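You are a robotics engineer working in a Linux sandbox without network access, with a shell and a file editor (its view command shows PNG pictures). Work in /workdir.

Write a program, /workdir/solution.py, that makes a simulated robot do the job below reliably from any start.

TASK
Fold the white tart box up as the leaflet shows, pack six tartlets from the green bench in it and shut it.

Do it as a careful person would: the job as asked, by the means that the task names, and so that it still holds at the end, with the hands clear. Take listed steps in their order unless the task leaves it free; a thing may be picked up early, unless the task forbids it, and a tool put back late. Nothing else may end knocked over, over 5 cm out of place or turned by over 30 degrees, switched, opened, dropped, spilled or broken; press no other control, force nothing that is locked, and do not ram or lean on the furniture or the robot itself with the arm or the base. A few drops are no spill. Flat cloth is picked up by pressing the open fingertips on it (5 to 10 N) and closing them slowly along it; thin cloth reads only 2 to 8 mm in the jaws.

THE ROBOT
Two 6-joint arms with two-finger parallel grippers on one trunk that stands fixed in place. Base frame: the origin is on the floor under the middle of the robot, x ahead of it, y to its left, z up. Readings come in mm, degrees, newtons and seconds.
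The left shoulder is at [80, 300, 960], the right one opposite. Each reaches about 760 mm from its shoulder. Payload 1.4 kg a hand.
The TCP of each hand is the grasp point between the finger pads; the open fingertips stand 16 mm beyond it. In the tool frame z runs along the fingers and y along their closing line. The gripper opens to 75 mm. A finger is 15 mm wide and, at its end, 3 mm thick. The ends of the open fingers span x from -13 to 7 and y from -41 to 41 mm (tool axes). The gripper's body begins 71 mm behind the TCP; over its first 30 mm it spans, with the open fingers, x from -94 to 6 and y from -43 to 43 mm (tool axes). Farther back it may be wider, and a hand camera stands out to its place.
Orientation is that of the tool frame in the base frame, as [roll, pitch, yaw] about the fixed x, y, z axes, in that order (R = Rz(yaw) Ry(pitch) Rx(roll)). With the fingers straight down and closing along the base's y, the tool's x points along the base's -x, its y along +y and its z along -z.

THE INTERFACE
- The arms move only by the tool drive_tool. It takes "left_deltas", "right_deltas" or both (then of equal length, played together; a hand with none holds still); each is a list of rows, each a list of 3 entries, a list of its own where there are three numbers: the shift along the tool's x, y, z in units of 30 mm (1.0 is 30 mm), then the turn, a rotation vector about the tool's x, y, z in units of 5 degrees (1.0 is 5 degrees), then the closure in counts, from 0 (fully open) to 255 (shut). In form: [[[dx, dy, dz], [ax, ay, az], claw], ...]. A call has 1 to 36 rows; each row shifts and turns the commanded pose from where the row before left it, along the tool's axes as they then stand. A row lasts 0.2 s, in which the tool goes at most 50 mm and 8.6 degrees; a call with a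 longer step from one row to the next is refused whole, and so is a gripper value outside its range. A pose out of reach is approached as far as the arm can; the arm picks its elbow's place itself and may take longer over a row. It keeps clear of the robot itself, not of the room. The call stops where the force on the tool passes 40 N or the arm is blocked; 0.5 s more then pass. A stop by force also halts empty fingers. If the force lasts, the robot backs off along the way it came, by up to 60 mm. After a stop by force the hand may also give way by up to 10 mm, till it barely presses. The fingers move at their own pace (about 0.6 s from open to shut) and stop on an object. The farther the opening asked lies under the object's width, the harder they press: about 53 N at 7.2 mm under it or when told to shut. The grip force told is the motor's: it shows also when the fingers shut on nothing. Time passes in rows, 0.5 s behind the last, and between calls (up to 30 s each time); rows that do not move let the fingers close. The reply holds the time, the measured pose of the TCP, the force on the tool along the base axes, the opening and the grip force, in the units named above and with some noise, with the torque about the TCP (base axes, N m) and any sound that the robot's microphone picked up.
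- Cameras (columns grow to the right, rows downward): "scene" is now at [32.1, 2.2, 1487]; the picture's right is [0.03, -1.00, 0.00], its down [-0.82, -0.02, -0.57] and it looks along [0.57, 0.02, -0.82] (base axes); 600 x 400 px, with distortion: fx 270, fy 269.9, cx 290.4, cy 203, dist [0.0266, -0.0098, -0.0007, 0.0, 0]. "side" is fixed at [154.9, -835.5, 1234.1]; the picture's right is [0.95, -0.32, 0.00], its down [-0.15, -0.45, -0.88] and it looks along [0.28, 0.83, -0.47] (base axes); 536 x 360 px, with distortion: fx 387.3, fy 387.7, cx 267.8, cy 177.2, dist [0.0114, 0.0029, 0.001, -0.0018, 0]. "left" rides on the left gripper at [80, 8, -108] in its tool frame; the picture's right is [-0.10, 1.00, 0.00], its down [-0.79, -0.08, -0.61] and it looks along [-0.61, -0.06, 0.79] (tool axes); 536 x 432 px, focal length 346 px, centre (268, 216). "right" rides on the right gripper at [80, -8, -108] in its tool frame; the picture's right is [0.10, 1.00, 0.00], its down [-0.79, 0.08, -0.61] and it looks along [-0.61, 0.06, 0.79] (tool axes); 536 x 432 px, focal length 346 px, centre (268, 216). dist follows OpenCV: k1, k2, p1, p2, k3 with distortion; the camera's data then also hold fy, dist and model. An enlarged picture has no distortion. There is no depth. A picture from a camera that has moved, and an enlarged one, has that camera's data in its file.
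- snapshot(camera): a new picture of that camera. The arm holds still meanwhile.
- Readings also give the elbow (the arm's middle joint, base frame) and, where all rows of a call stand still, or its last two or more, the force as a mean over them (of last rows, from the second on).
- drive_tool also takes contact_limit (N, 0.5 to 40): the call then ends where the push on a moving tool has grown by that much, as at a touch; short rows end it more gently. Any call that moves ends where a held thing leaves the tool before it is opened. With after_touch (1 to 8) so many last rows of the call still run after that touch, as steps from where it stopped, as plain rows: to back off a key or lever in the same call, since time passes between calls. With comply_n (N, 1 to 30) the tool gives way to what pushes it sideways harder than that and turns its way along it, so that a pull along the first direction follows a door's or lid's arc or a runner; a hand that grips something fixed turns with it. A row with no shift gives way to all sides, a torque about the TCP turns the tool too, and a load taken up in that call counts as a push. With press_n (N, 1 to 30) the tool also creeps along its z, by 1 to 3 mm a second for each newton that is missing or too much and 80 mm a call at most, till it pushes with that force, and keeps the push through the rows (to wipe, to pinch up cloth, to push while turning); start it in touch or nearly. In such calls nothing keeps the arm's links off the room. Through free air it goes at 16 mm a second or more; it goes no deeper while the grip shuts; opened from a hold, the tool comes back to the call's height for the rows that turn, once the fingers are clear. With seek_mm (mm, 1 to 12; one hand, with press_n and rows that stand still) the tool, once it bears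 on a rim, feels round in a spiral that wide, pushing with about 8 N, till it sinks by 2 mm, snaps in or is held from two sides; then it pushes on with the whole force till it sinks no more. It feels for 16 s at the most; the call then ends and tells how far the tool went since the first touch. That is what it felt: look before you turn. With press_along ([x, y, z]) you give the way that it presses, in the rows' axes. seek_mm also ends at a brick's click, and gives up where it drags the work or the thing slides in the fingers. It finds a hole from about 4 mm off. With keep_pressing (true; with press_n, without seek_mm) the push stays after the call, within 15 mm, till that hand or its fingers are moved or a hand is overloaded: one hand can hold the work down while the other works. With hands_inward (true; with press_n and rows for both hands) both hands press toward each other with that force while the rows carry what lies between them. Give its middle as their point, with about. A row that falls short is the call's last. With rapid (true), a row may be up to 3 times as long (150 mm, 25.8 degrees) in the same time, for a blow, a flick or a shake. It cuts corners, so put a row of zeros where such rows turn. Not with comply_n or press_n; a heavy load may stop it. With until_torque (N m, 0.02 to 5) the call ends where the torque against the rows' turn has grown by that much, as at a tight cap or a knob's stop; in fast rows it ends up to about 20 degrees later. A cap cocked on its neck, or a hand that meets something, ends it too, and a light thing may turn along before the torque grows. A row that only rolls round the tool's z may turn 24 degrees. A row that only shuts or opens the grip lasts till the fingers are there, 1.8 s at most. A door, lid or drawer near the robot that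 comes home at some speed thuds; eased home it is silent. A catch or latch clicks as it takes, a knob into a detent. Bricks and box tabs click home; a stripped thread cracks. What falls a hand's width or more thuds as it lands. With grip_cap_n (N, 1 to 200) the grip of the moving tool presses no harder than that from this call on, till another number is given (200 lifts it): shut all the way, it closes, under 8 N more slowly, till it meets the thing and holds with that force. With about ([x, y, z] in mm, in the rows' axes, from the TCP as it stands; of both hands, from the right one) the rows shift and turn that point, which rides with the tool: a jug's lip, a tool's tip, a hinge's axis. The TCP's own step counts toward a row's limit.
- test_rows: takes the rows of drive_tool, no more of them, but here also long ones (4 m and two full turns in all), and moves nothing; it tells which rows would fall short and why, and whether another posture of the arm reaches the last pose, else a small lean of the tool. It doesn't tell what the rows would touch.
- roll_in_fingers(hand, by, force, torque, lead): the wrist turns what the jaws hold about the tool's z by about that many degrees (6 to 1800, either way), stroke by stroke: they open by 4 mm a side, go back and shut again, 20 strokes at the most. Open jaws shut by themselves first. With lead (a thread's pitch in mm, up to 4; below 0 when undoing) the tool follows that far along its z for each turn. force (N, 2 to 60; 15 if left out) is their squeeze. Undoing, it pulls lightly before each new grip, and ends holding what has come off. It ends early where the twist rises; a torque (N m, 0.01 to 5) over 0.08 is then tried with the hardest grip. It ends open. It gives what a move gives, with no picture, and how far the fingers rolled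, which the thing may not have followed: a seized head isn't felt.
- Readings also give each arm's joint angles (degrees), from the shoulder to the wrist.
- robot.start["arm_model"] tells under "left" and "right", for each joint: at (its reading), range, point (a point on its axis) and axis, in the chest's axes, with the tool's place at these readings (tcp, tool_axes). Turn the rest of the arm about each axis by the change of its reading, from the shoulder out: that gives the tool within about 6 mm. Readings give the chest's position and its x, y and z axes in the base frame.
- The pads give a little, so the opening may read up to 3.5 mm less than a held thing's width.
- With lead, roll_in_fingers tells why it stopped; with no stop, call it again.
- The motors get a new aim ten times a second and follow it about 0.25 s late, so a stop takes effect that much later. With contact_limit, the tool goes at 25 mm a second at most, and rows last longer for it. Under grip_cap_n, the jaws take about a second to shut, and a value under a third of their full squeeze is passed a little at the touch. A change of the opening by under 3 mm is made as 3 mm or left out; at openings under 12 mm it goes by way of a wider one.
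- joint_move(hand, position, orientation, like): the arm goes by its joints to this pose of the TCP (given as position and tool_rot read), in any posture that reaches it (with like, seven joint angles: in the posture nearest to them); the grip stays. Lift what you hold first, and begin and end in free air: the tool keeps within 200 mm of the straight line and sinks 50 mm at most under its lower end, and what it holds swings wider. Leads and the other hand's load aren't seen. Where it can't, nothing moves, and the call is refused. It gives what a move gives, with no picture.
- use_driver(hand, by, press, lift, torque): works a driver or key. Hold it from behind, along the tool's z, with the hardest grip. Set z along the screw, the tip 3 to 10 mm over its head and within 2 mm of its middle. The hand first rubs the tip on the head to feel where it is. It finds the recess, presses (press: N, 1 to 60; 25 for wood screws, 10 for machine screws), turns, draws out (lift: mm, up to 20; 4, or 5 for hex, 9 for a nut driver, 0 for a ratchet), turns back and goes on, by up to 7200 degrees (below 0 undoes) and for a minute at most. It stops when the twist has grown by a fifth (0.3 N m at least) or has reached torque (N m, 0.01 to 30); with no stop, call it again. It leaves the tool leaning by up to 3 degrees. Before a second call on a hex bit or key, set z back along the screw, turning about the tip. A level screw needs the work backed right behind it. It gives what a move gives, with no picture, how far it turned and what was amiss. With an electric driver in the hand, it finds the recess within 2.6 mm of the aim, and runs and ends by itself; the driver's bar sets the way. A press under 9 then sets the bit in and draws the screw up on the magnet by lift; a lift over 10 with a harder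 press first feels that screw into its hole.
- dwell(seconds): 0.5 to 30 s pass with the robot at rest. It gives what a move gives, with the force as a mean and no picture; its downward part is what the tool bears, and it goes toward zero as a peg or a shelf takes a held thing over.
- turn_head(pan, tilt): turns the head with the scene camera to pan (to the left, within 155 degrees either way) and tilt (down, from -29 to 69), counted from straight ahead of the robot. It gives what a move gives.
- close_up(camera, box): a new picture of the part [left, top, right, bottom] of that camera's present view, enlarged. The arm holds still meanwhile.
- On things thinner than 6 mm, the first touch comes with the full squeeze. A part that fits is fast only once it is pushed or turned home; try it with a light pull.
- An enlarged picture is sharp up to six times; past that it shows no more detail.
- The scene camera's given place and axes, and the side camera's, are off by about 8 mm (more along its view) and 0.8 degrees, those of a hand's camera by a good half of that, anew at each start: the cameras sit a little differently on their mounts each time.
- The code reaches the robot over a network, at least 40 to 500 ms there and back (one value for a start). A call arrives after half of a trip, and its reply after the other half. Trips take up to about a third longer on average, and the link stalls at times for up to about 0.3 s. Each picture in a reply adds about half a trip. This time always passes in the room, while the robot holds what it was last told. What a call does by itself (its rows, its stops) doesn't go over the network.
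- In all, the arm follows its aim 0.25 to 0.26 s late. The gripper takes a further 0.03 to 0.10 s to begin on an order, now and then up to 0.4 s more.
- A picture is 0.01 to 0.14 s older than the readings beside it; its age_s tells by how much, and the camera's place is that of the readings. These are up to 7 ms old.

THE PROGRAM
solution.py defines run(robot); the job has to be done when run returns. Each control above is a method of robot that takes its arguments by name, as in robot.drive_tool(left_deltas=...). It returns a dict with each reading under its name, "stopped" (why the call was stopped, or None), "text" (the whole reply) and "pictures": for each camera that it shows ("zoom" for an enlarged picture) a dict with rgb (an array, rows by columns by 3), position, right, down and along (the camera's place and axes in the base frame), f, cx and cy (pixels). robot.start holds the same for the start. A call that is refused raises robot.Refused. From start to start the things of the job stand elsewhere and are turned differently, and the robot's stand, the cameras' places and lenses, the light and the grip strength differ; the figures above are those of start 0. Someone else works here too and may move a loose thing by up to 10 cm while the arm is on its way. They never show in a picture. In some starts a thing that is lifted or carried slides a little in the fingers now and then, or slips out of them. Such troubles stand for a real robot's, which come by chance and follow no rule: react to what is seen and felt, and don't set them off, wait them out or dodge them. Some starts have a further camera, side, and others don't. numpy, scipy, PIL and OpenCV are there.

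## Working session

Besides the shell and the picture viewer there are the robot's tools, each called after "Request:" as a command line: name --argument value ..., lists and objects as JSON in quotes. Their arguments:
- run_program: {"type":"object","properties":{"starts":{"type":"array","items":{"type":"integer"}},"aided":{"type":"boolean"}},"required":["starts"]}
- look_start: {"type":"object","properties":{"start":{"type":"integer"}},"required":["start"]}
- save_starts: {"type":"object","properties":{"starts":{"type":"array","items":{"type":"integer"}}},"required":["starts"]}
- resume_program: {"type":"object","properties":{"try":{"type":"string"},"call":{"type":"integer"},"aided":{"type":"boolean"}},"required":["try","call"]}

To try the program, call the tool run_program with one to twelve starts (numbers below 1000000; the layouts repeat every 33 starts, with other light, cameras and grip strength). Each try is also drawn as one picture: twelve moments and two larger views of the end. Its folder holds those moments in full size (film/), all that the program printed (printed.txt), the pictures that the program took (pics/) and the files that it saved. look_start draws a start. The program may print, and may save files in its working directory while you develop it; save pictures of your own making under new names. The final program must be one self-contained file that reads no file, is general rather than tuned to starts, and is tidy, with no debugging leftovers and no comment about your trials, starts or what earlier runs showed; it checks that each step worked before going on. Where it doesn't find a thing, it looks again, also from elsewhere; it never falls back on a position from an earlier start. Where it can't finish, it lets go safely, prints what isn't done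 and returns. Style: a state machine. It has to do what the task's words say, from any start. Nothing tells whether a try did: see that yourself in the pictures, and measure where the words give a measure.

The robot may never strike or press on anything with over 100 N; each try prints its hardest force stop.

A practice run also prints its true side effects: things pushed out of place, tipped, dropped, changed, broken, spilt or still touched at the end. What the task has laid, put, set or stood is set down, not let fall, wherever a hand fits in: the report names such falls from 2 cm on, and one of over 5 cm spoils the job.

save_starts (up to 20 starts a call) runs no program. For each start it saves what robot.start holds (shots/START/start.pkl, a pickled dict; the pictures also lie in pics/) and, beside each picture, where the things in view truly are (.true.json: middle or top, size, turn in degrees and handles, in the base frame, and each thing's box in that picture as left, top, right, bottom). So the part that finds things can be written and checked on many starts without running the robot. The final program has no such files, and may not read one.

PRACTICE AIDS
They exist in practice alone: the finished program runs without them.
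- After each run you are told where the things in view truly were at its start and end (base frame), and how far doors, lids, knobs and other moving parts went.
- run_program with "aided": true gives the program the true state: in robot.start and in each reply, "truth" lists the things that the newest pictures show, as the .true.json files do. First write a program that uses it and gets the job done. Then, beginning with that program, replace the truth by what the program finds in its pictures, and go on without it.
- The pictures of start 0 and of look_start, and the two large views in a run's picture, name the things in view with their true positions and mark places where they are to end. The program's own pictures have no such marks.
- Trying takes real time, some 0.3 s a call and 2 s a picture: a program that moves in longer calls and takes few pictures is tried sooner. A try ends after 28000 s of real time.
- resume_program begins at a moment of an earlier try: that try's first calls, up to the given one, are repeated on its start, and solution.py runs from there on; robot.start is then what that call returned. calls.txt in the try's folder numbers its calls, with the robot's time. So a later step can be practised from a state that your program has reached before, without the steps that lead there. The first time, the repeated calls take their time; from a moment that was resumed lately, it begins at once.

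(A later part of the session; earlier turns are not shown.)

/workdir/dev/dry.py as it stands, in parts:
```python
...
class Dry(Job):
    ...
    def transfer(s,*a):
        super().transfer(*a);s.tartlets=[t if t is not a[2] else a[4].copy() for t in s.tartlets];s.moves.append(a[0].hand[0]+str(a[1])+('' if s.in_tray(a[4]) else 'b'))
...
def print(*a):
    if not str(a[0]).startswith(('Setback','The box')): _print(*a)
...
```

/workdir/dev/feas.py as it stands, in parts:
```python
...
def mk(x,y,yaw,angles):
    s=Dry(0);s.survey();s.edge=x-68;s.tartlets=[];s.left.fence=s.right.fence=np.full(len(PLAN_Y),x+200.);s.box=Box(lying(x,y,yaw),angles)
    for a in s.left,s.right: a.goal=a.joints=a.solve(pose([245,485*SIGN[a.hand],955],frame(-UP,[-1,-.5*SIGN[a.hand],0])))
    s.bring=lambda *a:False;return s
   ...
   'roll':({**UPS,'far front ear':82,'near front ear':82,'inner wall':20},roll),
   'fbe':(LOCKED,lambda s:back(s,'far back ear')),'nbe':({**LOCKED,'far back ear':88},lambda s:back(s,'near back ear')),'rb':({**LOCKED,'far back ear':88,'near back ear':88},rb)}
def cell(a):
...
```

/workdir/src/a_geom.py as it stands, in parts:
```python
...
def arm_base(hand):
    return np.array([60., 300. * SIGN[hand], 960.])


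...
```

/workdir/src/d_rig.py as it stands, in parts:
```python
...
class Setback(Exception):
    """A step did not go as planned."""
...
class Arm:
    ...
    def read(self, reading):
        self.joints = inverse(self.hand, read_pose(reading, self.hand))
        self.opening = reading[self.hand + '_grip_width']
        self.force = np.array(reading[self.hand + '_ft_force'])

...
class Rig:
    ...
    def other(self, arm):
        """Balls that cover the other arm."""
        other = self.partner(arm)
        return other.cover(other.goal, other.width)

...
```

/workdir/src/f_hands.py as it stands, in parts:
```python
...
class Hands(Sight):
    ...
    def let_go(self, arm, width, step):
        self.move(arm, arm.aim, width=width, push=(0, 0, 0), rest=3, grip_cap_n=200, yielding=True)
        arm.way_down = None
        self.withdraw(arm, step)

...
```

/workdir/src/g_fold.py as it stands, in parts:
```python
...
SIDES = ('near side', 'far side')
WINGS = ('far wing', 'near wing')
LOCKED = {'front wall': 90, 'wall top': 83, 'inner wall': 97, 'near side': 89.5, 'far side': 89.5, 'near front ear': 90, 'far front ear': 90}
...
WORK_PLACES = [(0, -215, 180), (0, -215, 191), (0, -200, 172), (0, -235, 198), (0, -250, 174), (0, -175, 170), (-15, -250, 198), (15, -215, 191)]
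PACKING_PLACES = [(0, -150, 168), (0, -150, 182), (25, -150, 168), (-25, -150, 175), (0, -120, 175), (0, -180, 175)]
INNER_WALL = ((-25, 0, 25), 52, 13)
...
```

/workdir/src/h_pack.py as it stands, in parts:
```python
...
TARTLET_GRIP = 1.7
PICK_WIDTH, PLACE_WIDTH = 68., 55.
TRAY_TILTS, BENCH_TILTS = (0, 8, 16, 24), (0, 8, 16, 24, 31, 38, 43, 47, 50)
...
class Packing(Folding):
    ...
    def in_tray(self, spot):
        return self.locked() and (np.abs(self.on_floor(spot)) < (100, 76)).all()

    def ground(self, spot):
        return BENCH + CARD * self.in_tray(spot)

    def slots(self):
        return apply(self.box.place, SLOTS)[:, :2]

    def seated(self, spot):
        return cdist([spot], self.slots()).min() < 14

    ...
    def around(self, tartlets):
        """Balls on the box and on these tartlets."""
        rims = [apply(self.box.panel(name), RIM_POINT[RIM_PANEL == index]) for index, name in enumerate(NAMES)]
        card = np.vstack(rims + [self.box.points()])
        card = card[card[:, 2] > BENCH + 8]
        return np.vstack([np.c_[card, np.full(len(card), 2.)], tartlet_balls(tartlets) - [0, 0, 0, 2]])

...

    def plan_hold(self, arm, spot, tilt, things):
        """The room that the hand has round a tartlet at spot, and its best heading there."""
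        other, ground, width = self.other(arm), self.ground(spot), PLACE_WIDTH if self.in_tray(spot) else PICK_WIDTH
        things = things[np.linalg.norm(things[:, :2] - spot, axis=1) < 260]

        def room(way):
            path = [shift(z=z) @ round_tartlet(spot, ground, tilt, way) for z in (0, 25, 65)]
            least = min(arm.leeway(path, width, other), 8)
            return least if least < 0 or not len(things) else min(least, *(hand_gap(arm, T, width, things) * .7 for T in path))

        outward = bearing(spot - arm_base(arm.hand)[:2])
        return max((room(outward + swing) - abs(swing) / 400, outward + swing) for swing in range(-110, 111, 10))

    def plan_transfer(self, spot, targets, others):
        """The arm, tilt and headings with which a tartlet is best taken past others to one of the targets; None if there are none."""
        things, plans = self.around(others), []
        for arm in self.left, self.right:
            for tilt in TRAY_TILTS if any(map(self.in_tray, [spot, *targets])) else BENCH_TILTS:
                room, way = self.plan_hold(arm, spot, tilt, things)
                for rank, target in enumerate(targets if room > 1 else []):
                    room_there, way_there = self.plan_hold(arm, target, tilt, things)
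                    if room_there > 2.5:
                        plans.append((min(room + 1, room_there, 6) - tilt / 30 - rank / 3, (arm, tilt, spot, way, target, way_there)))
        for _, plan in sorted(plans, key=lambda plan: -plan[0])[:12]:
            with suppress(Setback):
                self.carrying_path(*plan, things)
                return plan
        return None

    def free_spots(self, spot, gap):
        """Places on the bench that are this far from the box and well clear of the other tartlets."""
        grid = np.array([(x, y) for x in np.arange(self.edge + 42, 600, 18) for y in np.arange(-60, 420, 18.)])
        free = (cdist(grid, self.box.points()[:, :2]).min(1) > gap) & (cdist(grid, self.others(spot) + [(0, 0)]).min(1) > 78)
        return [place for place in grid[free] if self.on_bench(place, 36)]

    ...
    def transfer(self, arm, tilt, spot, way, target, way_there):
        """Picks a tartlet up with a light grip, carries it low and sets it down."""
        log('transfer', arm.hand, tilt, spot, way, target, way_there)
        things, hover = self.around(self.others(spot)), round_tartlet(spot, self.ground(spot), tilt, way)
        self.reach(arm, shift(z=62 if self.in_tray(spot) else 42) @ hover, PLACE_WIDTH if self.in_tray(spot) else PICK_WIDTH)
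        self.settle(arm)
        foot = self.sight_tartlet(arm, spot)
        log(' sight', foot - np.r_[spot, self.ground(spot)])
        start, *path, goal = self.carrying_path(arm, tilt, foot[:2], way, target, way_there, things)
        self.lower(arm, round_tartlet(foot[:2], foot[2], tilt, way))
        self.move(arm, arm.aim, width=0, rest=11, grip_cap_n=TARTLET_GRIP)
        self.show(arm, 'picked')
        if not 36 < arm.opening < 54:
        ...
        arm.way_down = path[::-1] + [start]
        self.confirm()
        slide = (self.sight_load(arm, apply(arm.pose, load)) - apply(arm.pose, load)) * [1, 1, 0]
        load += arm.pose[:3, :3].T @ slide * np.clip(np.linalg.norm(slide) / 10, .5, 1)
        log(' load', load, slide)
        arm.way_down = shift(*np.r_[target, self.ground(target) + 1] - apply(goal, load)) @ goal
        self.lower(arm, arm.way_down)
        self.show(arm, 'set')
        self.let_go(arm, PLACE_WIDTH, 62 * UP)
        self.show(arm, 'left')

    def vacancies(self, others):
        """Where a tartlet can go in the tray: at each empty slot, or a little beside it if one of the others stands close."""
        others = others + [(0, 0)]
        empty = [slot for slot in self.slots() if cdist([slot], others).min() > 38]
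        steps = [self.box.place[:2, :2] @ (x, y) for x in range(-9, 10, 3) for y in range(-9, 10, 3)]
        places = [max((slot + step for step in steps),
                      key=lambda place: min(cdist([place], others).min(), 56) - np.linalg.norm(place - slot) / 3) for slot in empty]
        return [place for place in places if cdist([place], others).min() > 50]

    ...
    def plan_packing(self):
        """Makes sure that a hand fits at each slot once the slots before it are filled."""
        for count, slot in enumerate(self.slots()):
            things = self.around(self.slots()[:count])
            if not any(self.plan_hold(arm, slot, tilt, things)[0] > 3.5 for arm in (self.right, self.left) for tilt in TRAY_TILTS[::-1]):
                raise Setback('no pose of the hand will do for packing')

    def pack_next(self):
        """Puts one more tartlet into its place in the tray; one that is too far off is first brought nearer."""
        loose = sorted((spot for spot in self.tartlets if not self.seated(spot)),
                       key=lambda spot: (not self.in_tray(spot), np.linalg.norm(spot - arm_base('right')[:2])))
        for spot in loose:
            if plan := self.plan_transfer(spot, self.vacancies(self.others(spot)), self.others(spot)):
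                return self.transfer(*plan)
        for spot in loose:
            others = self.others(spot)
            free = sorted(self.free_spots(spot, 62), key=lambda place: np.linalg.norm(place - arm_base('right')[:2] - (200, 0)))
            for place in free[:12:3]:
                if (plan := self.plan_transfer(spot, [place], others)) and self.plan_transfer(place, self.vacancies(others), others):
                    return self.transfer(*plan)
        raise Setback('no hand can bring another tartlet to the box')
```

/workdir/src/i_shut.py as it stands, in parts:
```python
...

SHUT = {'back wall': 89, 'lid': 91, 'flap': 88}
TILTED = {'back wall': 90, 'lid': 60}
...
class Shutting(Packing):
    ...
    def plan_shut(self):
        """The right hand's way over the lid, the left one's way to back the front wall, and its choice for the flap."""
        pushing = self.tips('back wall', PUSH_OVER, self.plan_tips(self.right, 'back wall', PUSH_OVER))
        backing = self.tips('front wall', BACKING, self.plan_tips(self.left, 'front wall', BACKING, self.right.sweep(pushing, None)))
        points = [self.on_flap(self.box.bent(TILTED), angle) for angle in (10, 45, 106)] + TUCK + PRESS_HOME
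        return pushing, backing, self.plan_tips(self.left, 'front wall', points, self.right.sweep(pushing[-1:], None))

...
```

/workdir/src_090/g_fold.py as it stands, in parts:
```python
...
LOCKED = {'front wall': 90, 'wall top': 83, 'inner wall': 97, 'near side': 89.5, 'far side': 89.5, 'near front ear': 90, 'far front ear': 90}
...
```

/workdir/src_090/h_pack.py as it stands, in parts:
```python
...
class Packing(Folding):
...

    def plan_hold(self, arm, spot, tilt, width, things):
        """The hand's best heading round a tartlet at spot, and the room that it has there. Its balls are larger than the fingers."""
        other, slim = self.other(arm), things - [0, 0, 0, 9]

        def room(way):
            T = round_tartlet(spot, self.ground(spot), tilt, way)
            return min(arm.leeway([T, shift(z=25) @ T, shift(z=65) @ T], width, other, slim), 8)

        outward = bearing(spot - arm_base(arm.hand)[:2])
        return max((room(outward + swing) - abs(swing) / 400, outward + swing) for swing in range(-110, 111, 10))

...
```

```bash
cd /workdir; cat > dev/feas2.py <<'E'
import sys
src=open('/workdir/dev/feas.py').read();exec(src[:src.index('SC=[]')])
ANG={**LOCKED,'far back ear':88,'near back ear':88,'back wall':45,'lid':8,'far wing':91,'near wing':91,'flap':58}
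def cell(a):
    x,y,yaw=a;s=mk(x,y,yaw,ANG);s.clicks=2;out=[]
    for i,slot in enumerate(s.slots()):
        th=s.around(s.slots()[:i]);th2=s.around(np.delete(s.slots(),i,0))
        r=max((s.plan_hold(s.right,slot,t,th)[0],t) for t in TRAY_TILTS);r2=s.plan_hold(s.right,slot,r[1],th2)[0]
        l=max((s.plan_hold(s.left,slot,t,th)[0],t) for t in TRAY_TILTS[2:])
        out.append(f'{r[0]:3.0f}/{r2:2.0f}@{r[1]:<2d}l{max(l[0],0):.0f}')
    try: c=s.plan_shut()[2]
    except Setback: c='no'
    return f'{a} '+' '.join(out)+f' {c}'
with mp.Pool(2) as p:
    for r in p.imap(cell,[(x,y,yaw) for x in(375,400,445) for y in(-150,-110) for yaw in(168,182,196)]): print(r)
E
time python3 dev/feas2.py
```

```text
(375, -150, 168)   4/ 2@16l1   4/ 2@0 l0   6/ 2@0 l4   4/ 2@0 l5   5/ 2@0 l5   4/ 4@0 l3 (0, 0, 1)
(375, -150, 182)   5/ 2@16l5   5/ 2@16l0   6/ 2@0 l5   4/ 2@0 l4   4/ 2@24l4   3/ 3@0 l2 (0, 0, 1)
(375, -150, 196)   5/ 3@24l4   4/ 3@16l0   6/ 2@0 l5   4/ 2@16l5   4/ 2@0 l4   4/ 4@16l2 (0, 0, 1)
(375, -110, 168)   5/ 3@24l4   4/ 2@0 l1   6/ 2@0 l4   4/ 2@0 l5   4/ 2@16l4   3/ 3@24l4 (0, 0, 1)
(375, -110, 182)   5/ 3@24l4   4/ 3@24l3   6/ 2@0 l5   4/ 2@0 l4   4/ 2@0 l4   3/ 3@24l3 (0, 0, 1)
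(375, -110, 196)   5/ 2@16l5   5/ 3@24l4   6/ 2@0 l4   4/ 2@0 l5   5/ 2@24l4   4/ 4@0 l3 (0, 0, 1)
(400, -150, 168)   5/ 2@16l0   4/ 2@0 l0   5/ 2@0 l4   4/ 2@0 l5   5/ 3@24l4   4/ 4@0 l0 (0, 0, 1)
(400, -150, 182)   5/ 2@24l2   4/ 2@16l0   6/ 2@0 l5   4/ 2@8 l5   4/ 2@16l4   3/ 3@0 l0 (0, 0, 1)
(400, -150, 196)   5/ 3@24l5   4/ 3@24l0   6/ 2@0 l4   5/ 2@16l3   4/ 2@0 l2   4/ 4@8 l0 (0, 0, 1)
(400, -110, 168)   5/ 3@24l4   4/ 2@0 l0   5/ 2@0 l5   4/ 2@0 l4   4/ 2@0 l4   4/ 4@16l3 (0, 0, 1)
(400, -110, 182)   5/ 2@16l4   4/ 3@24l0   5/ 2@0 l5   3/ 2@0 l5   5/ 2@0 l5   4/ 4@24l2 (0, 0, 1)
(400, -110, 196)   4/ 3@16l5   5/ 2@24l0   6/ 2@0 l5   4/ 3@16l4   4/ 2@16l4   3/ 3@0 l3 (0, 0, 1)
(445, -150, 168)   5/ 3@24l0   5/ 2@16l0   5/ 2@0 l5   4/ 2@0 l2   4/ 2@16l1   3/ 3@24l0 (0, 12, 1)
(445, -150, 182)   5/ 2@24l0   4/ 3@24l0   5/ 2@0 l4   4/ 2@0 l0   4/ 2@0 l1   3/ 3@0 l0 (0, 0, 1)
(445, -150, 196)   5/ 2@24l0   4/ 3@24l0   5/ 2@0 l5   5/ 2@24l0   5/ 2@24l2   4/ 4@0 l0 (0, 0, 1)
(445, -110, 168)   5/ 2@16l0   4/ 2@0 l0   5/ 2@0 l5   4/ 2@0 l5   5/ 2@0 l5   4/ 4@8 l1 (0, 12, 1)
(445, -110, 182)   5/ 2@16l0   5/ 3@24l0   5/ 2@0 l5   4/ 2@0 l4   5/ 2@24l4   4/ 4@0 l0 (0, 0, 1)
(445, -110, 196)   5/ 3@24l4   4/ 3@16l0   5/ 2@0 l5   4/ 3@16l5   4/ 2@0 l2   3/ 3@24l0 (0, 0, 1)
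real	0m36.018s
user	1m10.017s
sys	0m0.111s
```

```bash
cd /workdir; python3 - <<'E'
def sub(f,a,b,n=1):
    s=open('src/'+f).read();assert s.count(a)>=1,(f,a);assert n!=1 or s.count(a)==1,(f,a,s.count(a));open('src/'+f,'w').write(s.replace(a,b))
f='h_pack.py'
sub(f,"PICK_WIDTH, PLACE_WIDTH = 68., 55.","BENCH_WIDTH, TRAY_WIDTH, HOLD_WIDTH = 68., 55., 47.")
sub(f,"def plan_hold(self, arm, spot, tilt, things):","def plan_hold(self, arm, spot, tilt, width, things):")
sub(f,"other, ground, width = self.other(arm), self.ground(spot), PLACE_WIDTH if self.in_tray(spot) else PICK_WIDTH","other, ground = self.other(arm), self.ground(spot)")
sub(f,"self.plan_hold(arm, spot, tilt, things)","self.plan_hold(arm, spot, tilt, self.opening_at(spot), things)")
sub(f,"self.plan_hold(arm, target, tilt, things)\n                    if room_there > 2.5:","self.plan_hold(arm, target, tilt, HOLD_WIDTH, things)\n                    if room_there > 3.5:")
sub(f,"min(room + 1, room_there, 6) - tilt / 30 - rank / 3","min(room + 2, room_there, 7) - tilt / 30 - rank / 3")
sub(f,"    def slots(self):","    def opening_at(self, spot):\n        return TRAY_WIDTH if self.in_tray(spot) else BENCH_WIDTH\n\n    def slots(self):")
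sub(f,"PLACE_WIDTH if self.in_tray(spot) else PICK_WIDTH)","self.opening_at(spot))")
sub(f,"self.let_go(arm, PLACE_WIDTH, 62","self.let_go(arm, TRAY_WIDTH, 62")
sub(f,", 46, ",", HOLD_WIDTH, ",3)
sub(f,"self.plan_hold(arm, slot, tilt, things)[0] > 3.5","self.plan_hold(arm, slot, tilt, HOLD_WIDTH, things)[0] > 4")
sub(f,'''    def vacancies(self, others):
        """Where a tartlet can go in the tray: at each empty slot, or a little beside it if one of the others stands close."""
        others = others + [(0, 0)]
        empty = [slot for slot in self.slots() if''','''    def vacancies(self, slots, others):
        """Where a tartlet can go: at each of these slots that is empty, or a little beside it if one of the others stands close."""
        others = others + [(0, 0)]
        empty = [slot for slot in slots if''')
a=open('src/'+f).read()
sub(f,a[a.index("    def pack_next(self):"):],'''    def plan_relay(self, spot, targets, others):
        """A transfer to a place on the bench from where the tartlet can be taken on to one of the targets."""
        free = sorted(self.free_spots(spot, 62), key=lambda place: np.linalg.norm(place - arm_base('right')[:2] - (200, 0)))
        for place in free[:12:3]:
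            if (plan := self.plan_transfer(spot, [place], others)) and self.plan_transfer(place, targets, others):
                return plan
        return None

    def pack_next(self):
        """Puts one more tartlet into the tray, at first into its corners; one that is too far off is first brought nearer."""
        loose = sorted((spot for spot in self.tartlets if not self.seated(spot)),
                       key=lambda spot: (not self.in_tray(spot), np.linalg.norm(spot - arm_base('right')[:2])))
        for slots in self.slots()[:4], self.slots():
            for planner in self.plan_transfer, self.plan_relay:
                for spot in loose:
                    targets = self.vacancies(slots, self.others(spot))
                    if targets and (plan := planner(spot, targets, self.others(spot))):
                        return self.transfer(*plan)
        raise Setback('no hand can bring another tartlet to the box')

''')
sub('g_fold.py',"PACKING_PLACES = [(0, -150, 168), (0, -150, 182), (25, -150, 168), (-25, -150, 175), (0, -120, 175), (0, -180, 175)]","PACKING_PLACES = [(0, -140, 176), (0, -140, 190), (0, -150, 165), (25, -140, 176), (-25, -140, 176), (0, -110, 182), (0, -175, 176)]")
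E
sed -i 's/s.plan_hold(s.right,slot,t,th)/s.plan_hold(s.right,slot,t,47,th)/; s/s.plan_hold(s.right,slot,r\[1\],th2)/s.plan_hold(s.right,slot,r[1],47,th2)/; s/s.plan_hold(s.left,slot,t,th)/s.plan_hold(s.left,slot,t,47,th)/' dev/feas2.py
time python3 dev/dry.py 0 2 4 19 19:14 14 16:-10 9
```

```text
2 338 30s rows 3985 brought 2 r24 l8 l24 l31b r0 l24 l38b r0 ok
0 298 32s rows 3736 brought 2 r24 l8 l24 l16b r0 l24 l24b r0 ok
19 354 14s rows 1087 brought 3 l24b l0b l43b [('folding the far front ear', 'there is no clear way for the hand', ['fold_front_ear', 'fold_ear', 'approach'])]
4 338 25s rows 3565 brought 5 r0 l16 l24 l0b r24 l38b r0 [('packing the six tartlets', 'no hand can bring another tartlet to the box', ['pack', 'pack_next'])]
19:14 368 14s rows 1163 brought 4 l31b l0b l47b [('folding the far front ear', 'there is no clear way for the hand', ['fold_front_ear', 'fold_ear', 'approach'])]
14 202 20s rows 3582 brought 4 r0 r0 r24 l16 l16 l24 ok
16:-10 180 56s rows 4058 brought 3 l0b l0b l0b l16b r0 r0 r24 l16 l24 l0b r0 ok
9 298 43s rows 3946 brought 3 l24b l0b l0b r0 r24 l24 l24 l24 r31b r0 ok
real	1m58.889s
user	3m53.341s
sys	0m0.112s
```

```bash
cd /workdir && ls && wc -l src/*.py && cat dev/x.py && cat dev/mk.sh
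```

```text
__pycache__
dev
m.png
m2.png
pics
runs
shots
solution.py
src
src_090
src_hold
src_old
start0
   167 src/a_geom.py
   104 src/b_box.py
   205 src/c_eyes.py
   326 src/d_rig.py
   308 src/e_sight.py
   153 src/f_hands.py
   414 src/g_fold.py
   215 src/h_pack.py
   113 src/i_shut.py
    91 src/j_job.py
  2096 total
class X(Lab,Job):
    def main(s):
        s.aim_head();arm=s.right;cam=s.head.camera;c=cam[:3,3]
        for i,(target,xs) in enumerate([((400,-120,900),0),((400,-120,900),90),((400,-120,900),180)]):
            view=unit(np.array(target)-c);z=unit(cross(view,[1,0,0]));z=z*np.sign(z[1])
            T=pose(target,frame(z,view))@spin(UP,xs)
            q=arm.solve(T);log(q)
            try: s.jump(arm,T)
            except Exception as e: log(e);continue
            s.move(arm,arm.aim,width=50,rest=4)
            uv=s.head.project(apply(arm.pose,[[x,y,z] for x in(-100,100) for y in(-60,60) for z in(-130,25)]))
            p=s.robot.close_up(camera='scene',box=np.r_[uv.min(0),uv.max(0)].tolist())['pictures']['zoom']
            pickle.dump((p,arm.pose,arm.opening),open(f'hand{i}.pkl','wb'))
#!/bin/sh
# usage: mk.sh [run_start call]  -> builds solution.py from src + lab + x.py
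cd /workdir; python3 - "$@" <<'PY'
import sys,pickle,glob
src=''.join(open(f).read() for f in sorted(glob.glob('src/[a-y]_*.py')))+open('dev/lab.py').read()
if len(sys.argv)>2:
    d=glob.glob(f'runs/{sys.argv[1]}*')[0];m=pickle.load(open(d+'/marks.pkl','rb'))[int(sys.argv[2])];src+=f'\nRESUME={m!r}\n';print(d[5:],m[0])
src+=open('dev/x.py').read();open('solution.py','w').write(src);compile(src,'solution.py','exec')
PY
```

```bash
cd /workdir && cat src/a_geom.py src/b_box.py src/j_job.py
```

```text
import re
from collections import namedtuple
from contextlib import suppress
from copy import copy
from functools import partial

import cv2
import numpy as np
from scipy.ndimage import maximum_filter1d, median_filter, minimum_filter1d
from scipy.optimize import least_squares
from scipy.spatial import cKDTree
from scipy.spatial.distance import cdist
from scipy.spatial.transform import Rotation

# ------------------------------------------------------------------ poses (mm, degrees)

UP = np.array([0., 0., 1.])


def unit(v):
    v = np.asarray(v, float)
    return v / np.sqrt(v @ v)


def cross(a, b):
    return np.array([a[1] * b[2] - a[2] * b[1], a[2] * b[0] - a[0] * b[2], a[0] * b[1] - a[1] * b[0]])


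def cos(deg):
    return np.cos(np.radians(deg))


def sin(deg):
    return np.sin(np.radians(deg))


def bearing(v):
    return np.degrees(np.arctan2(v[1], v[0]))


def heading(deg):
    return np.array([cos(deg), sin(deg), 0.])


def wrap(deg):
    return (deg + 180) % 360 - 180


def from_rotvec(v):
    return cv2.Rodrigues(np.radians(np.array(v, float)))[0]


def rotvec(R):
    return np.degrees(Rotation.from_matrix(R).as_rotvec())


def turn(axis, deg):
    return from_rotvec(unit(axis) * deg)


def frame(z, x):
    z = unit(z)
    x = unit(np.asarray(x, float) - z * (z @ np.asarray(x, float)))
    return np.array([x, cross(z, x), z]).T


def pose(point, R):
    T = np.eye(4)
    T[:3, :3] = R
    T[:3, 3] = point
    return T


def shift(x=0., y=0., z=0.):
    return pose([x, y, z], np.eye(3))


def spin(axis, deg):
    return pose([0, 0, 0], turn(axis, deg))


def invert(T):
    return pose(-T[:3, :3].T @ T[:3, 3], T[:3, :3].T)


def apply(T, points):
    return np.asarray(points, float) @ T[:3, :3].T + T[:3, 3]


def apart(A, B):
    """Distance and angle between two poses."""
    return np.linalg.norm(B[:3, 3] - A[:3, 3]), np.degrees(np.arccos(np.clip((np.sum(A[:3, :3] * B[:3, :3]) - 1) / 2, -1, 1)))


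def alike(A, B, tolerance):
    distance, angle = apart(A, B)
    return max(distance, 2.7 * angle) < tolerance


def blend(A, B, t):
    return pose(A[:3, 3] + t * (B[:3, 3] - A[:3, 3]), A[:3, :3] @ from_rotvec(t * rotvec(A[:3, :3].T @ B[:3, :3])))


# ------------------------------------------------------------------ the arms as their motors read them

SIGN = {'left': 1, 'right': -1}
LOWER = np.array([-148., -88, 25, -88, 2, -118])
UPPER = np.array([173., 118, 175, 88, 178, 118])
WRIST = np.array([-44., 0., -166.3])
UPPER_ARM, FOREARM, FOREARM_KINK, WRIST_LINK = 264., 252.2, 13.75, 74.
TIP = 16.


def arm_base(hand):
    return np.array([60., 300. * SIGN[hand], 960.])


def wrist_axes(sign, out, pitch, yaw):
    along = sin(pitch) * out + cos(pitch) * UP
    normal = sin(pitch) * UP - cos(pitch) * out
    return along, normal, turn(sign * normal, yaw - 90) @ frame(along, -normal)


def linkage(hand, q):
    """The tool's pose, and a point on each joint's axis with that axis."""
    sign = SIGN[hand]
    out = heading(-sign * q[0])
    side = cross(UP, out)
    along, normal, R = wrist_axes(sign, out, q[1] + q[2] + q[3], q[4])
    R = R @ turn(UP, -sign * q[5])
    base = arm_base(hand)
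    shoulder = base + 20 * out
    elbow = shoulder + UPPER_ARM * (sin(q[1]) * out + cos(q[1]) * UP)
    slope = q[1] + q[2] - FOREARM_KINK
    wrist = elbow + FOREARM * (sin(slope) * out + cos(slope) * UP)
    centre = wrist + WRIST_LINK * along
    return (pose(centre - R @ WRIST, R), np.array([base, shoulder, elbow, wrist, centre, centre]),
            np.array([-sign * UP, side, side, side, sign * normal, -sign * R[:, 2]]))


def forward(hand, q):
    return linkage(hand, q)[0]


def inverse(hand, T):
    """Joint angles for a pose; out of reach, the elbow's angle comes out negative."""
    sign, R = SIGN[hand], T[:3, :3]
    centre = apply(T, WRIST) - arm_base(hand)
    azimuth = bearing(centre)
    out = heading(azimuth)
    pitch = bearing([R[2, 2], R[:, 2] @ out]) % 360
    yaw = 90 + sign * np.degrees(np.arcsin(np.clip(R[:, 2] @ cross(UP, out), -1, 1)))
    along, _, unrolled = wrist_axes(sign, out, pitch, yaw)
    roll = -sign * bearing(unrolled.T @ R[:, 0])
    span = centre - 20 * out - WRIST_LINK * along
    length, slope = np.linalg.norm(span), bearing([span[2], span @ out])
    if length > UPPER_ARM + FOREARM:
        return np.array([-sign * azimuth, slope, UPPER_ARM + FOREARM - length, 0, yaw, roll])
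    bend = np.degrees(np.arccos(max((length ** 2 - UPPER_ARM ** 2 - FOREARM ** 2) / (2 * UPPER_ARM * FOREARM), -1)))
    lift = slope - bearing([UPPER_ARM + FOREARM * cos(bend), FOREARM * sin(bend)])
    return np.array([-sign * azimuth, lift, bend + FOREARM_KINK, pitch - lift - bend - FOREARM_KINK, yaw, roll])


def read_pose(reading, hand):
    return pose(reading[hand + '_position'], Rotation.from_euler('xyz', reading[hand + '_tool_rot'], degrees=True).as_matrix())


# ------------------------------------------------------------------ the box

BENCH = 750.
CARD = 2.75


def mirrored(half):
    return half + [(-x, y) for x, y in half[::-1]]


def one_side(tag, s):
    def flip(points):
        return [(s * x, y) for x, y in points]
    return {
        tag + ' side': ('floor', (s * 103.5, 0), (s, 0), flip([(103.5, -76.2), (152.1, -76.2), (152.1, 76), (103.5, 76)])),
        tag + ' front ear': (tag + ' side', (s * 103.5, -76.2), (0, -1),
                             flip([(106.5, -76.2), (106.5, -134.7), (140.3, -134.7), (150.2, -114.6), (150.2, -76.2)])),
        tag + ' back ear': (tag + ' side', (s * 103.5, 76), (0, 1),
                            flip([(106.5, 76), (150.2, 76), (150.2, 111.8), (140.2, 131.9), (106.5, 131.9)])),
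        tag + ' wing': ('lid', (s * 100, 200), (s, 0),
                        flip([(100, 134), (104.2, 135), (111.6, 137.5), (122.7, 149), (131.7, 162.8), (139.7, 178.7),
                              (139.7, 252.3), (100, 268)])),
    }


# The flat blank: x toward the robot, y toward the lid, the origin under the middle of the floor.
# name: (the panel it hangs on, a point of the crease, the way from the crease into the panel, outline)
PANELS = {
    'floor': (None, (0, 0), (1, 0), mirrored([(103.5, -79), (103.5, 79)])),
    'front wall': ('floor', (0, -79), (0, -1), mirrored([(105, -128.6), (105, -79)])),
    'wall top': ('front wall', (0, -128.6), (0, -1), mirrored([(101, -134.6), (101, -128.6)])),
    'inner wall': ('wall top', (0, -134.6), (0, -1),
                   mirrored([(39.5, -180.7), (41.5, -183.7), (72, -183.7), (73.5, -180.7), (97.9, -180.7), (101, -134.6)])),
    'back wall': ('floor', (0, 79), (0, 1), mirrored([(103.5, 79), (103.5, 128.6)])),
    'lid': ('back wall', (0, 128.6), (0, 1), mirrored([(100, 128.6), (100, 275.9)])),
    'flap': ('lid', (0, 275.9), (0, 1), mirrored([(93.8, 275.9), (82.6, 315)])),
    **one_side('near', 1), **one_side('far', -1),
}

# A crease's frame on the flat blank: x points into the panel, y along the crease, z off the inner face.
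CREASES = {name: pose([*point, CARD / 2], frame(UP, [*way, 0])) for name, (_, point, way, _) in PANELS.items()}
OUTLINES = {name: np.array([(x, y, CARD / 2) for x, y in panel[3]]) for name, panel in PANELS.items()}
WIDTHS = {name: apply(invert(CREASES[name]), OUTLINES[name])[:, 0].max() for name in PANELS}


def hanging_on(name):
    """A panel and all that moves with it."""
    return [name] + [other for child, panel in PANELS.items() if panel[0] == name for other in hanging_on(child)]


def scatter(name, spacing=14):
    """Points all over a panel of the flat blank."""
    outline = OUTLINES[name]
    rim = [np.linspace(a, b, int(np.linalg.norm(b - a) / spacing) + 1, endpoint=False)
           for a, b in zip(outline, np.roll(outline, -1, 0))]
    (x0, y0, _), (x1, y1, _) = outline.min(0), outline.max(0)
    inside = [(x, y, CARD / 2) for x in np.arange(x0, x1, spacing) for y in np.arange(y0, y1, spacing)
              if cv2.pointPolygonTest(outline[:, :2].astype(np.float32), (x, y), True) > spacing / 2]
    return np.vstack(rim + inside)


SCATTER = {name: scatter(name) for name in PANELS}


class Box:
    """Where the blank lies and how far each of its creases is folded."""

    def __init__(self, place, angles=None):
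        self.place = place
        self.angles = {**dict.fromkeys(PANELS, 0.), **(angles or {})}
        self.motions = {'floor': place}

    def bent(self, angles):
        return Box(self.place, {**self.angles, **angles})

    def moved(self, place):
        return Box(place, self.angles)

    def crease(self, name):
        return self.panel(PANELS[name][0]) @ CREASES[name]

    def panel(self, name):
        """The motion that takes a panel from the flat blank to where it is."""
        if name not in self.motions:
            self.motions[name] = self.crease(name) @ spin([0, -1, 0], self.angles[name]) @ invert(CREASES[name])
        return self.motions[name]

    def points(self, spared=()):
        return np.vstack([apply(self.panel(name), SCATTER[name]) for name in PANELS if name not in spared])


def lying(x, y, yaw):
    return pose([x, y, BENCH], turn(UP, yaw))


def levelled(place):
    return lying(*place[:2, 3], bearing(place[:, 0]))


def sprung(angle):
    """Where a crease comes to rest that was folded this far."""
    return max(0.6 * (angle - 14), 0)


# ------------------------------------------------------------------ the job as a state machine

State = namedtuple('State', 'goal reached action tries')


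class Job(Shutting):
    """In each state the robot looks, and acts till it sees the state's goal reached; then it goes on to the next state."""

    def __init__(self, robot):
        super().__init__(robot)
        self.state, self.tries, self.surveyed, self.informed = 0, 0, False, False
        self.packed_at = np.eye(4)

    def states(self):
        def folding(name, least, action, tries):
            return State(f'folding the {name}', lambda: self.box.angles[name] >= least, action, tries)

        def slack_wings():
            return [name for name in WINGS if self.box.angles[name] < 88]

        return [
            State('finding the box and the tartlets', lambda: self.surveyed, self.survey, 5),
            State('making room for the box', lambda: not any(map(self.in_the_way, self.tartlets)), self.make_room, 12),
            *[folding(name, 73, partial(self.raise_side, name), 12) for name in SIDES],
            *[folding(name, 68, partial(self.fold_front_ear, name), 10) for name in ('far front ear', 'near front ear')],
            folding('inner wall', 13, self.start_inner_wall, 10),
            State('locking the front wall', self.locked, self.roll_front, 10),
            *[folding(name, 78, partial(self.fold_back_ear, name), 10) for name in ('far back ear', 'near back ear')],
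            folding('back wall', 30, self.raise_back, 8),
            State('folding the wings', lambda: not slack_wings(), lambda: self.fold_wings(slack_wings()), 8),
            folding('flap', 45, self.fold_flap, 8),
            State('packing the six tartlets', lambda: sum(map(self.seated, self.tartlets)) == 6, self.pack, 30),
            State('shutting the box', lambda: self.box.angles['back wall'] + self.box.angles['lid'] > 175, self.shut, 8),
        ]

    def survey(self):
        self.aim_head()
        self.find_blank()
        self.calibrate()
        if len(self.tartlets) != 6:
            raise Setback('six tartlets are not to be seen')
        self.surveyed = True

    def observe(self):
        for arm in self.right, self.left:
            self.park(arm)
        if self.surveyed:
            self.look()
            self.find_tartlets()
            if self.locked():
                self.box = self.box.bent(LOCKED)
        self.informed = True

    def recover(self):
        """Sets down what the hands hold, lets go and backs off."""
        for arm in self.right, self.left:
            if arm.way_down is not None and arm.opening > 1:
                with suppress(Setback, self.robot.Refused):
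                    self.move(arm, arm.way_down, push=(0, 0, 0), step=12, twist=4)
            if arm.pose[2, 3] < BENCH + 150:
                with suppress(Setback, self.robot.Refused):
                    arm.goal = arm.joints.copy()
                    self.let_go(arm, np.clip(arm.opening + 12, 60, OPEN) * (arm.opening > 1), -50 * arm.aim[:3, 2])
            arm.way_down = None

    def work(self):
        states = self.states()
        while self.state < len(states):
            state = states[self.state]
            if self.informed and state.reached():
                self.state, self.tries, self.awkward = self.state + 1, 0, []
                self.mark(state.goal)
            elif self.tries == state.tries:
                print('Not done:', '; '.join(state.goal for state in states[self.state:]))
                return
            else:
                self.tries += 1
                try:
                    if not self.informed:
                        self.observe()
                    if not state.reached():
                        self.informed = False
                        state.action()
                        self.observe()
                except (Setback, self.robot.Refused) as trouble:
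                    print(f'Setback in {state.goal}: {trouble}')
                    self.trouble(trouble)
                    self.awkward += [self.box.place] if self.surveyed else []
                    self.recover()
        print('The box is folded, packed and shut.')
```

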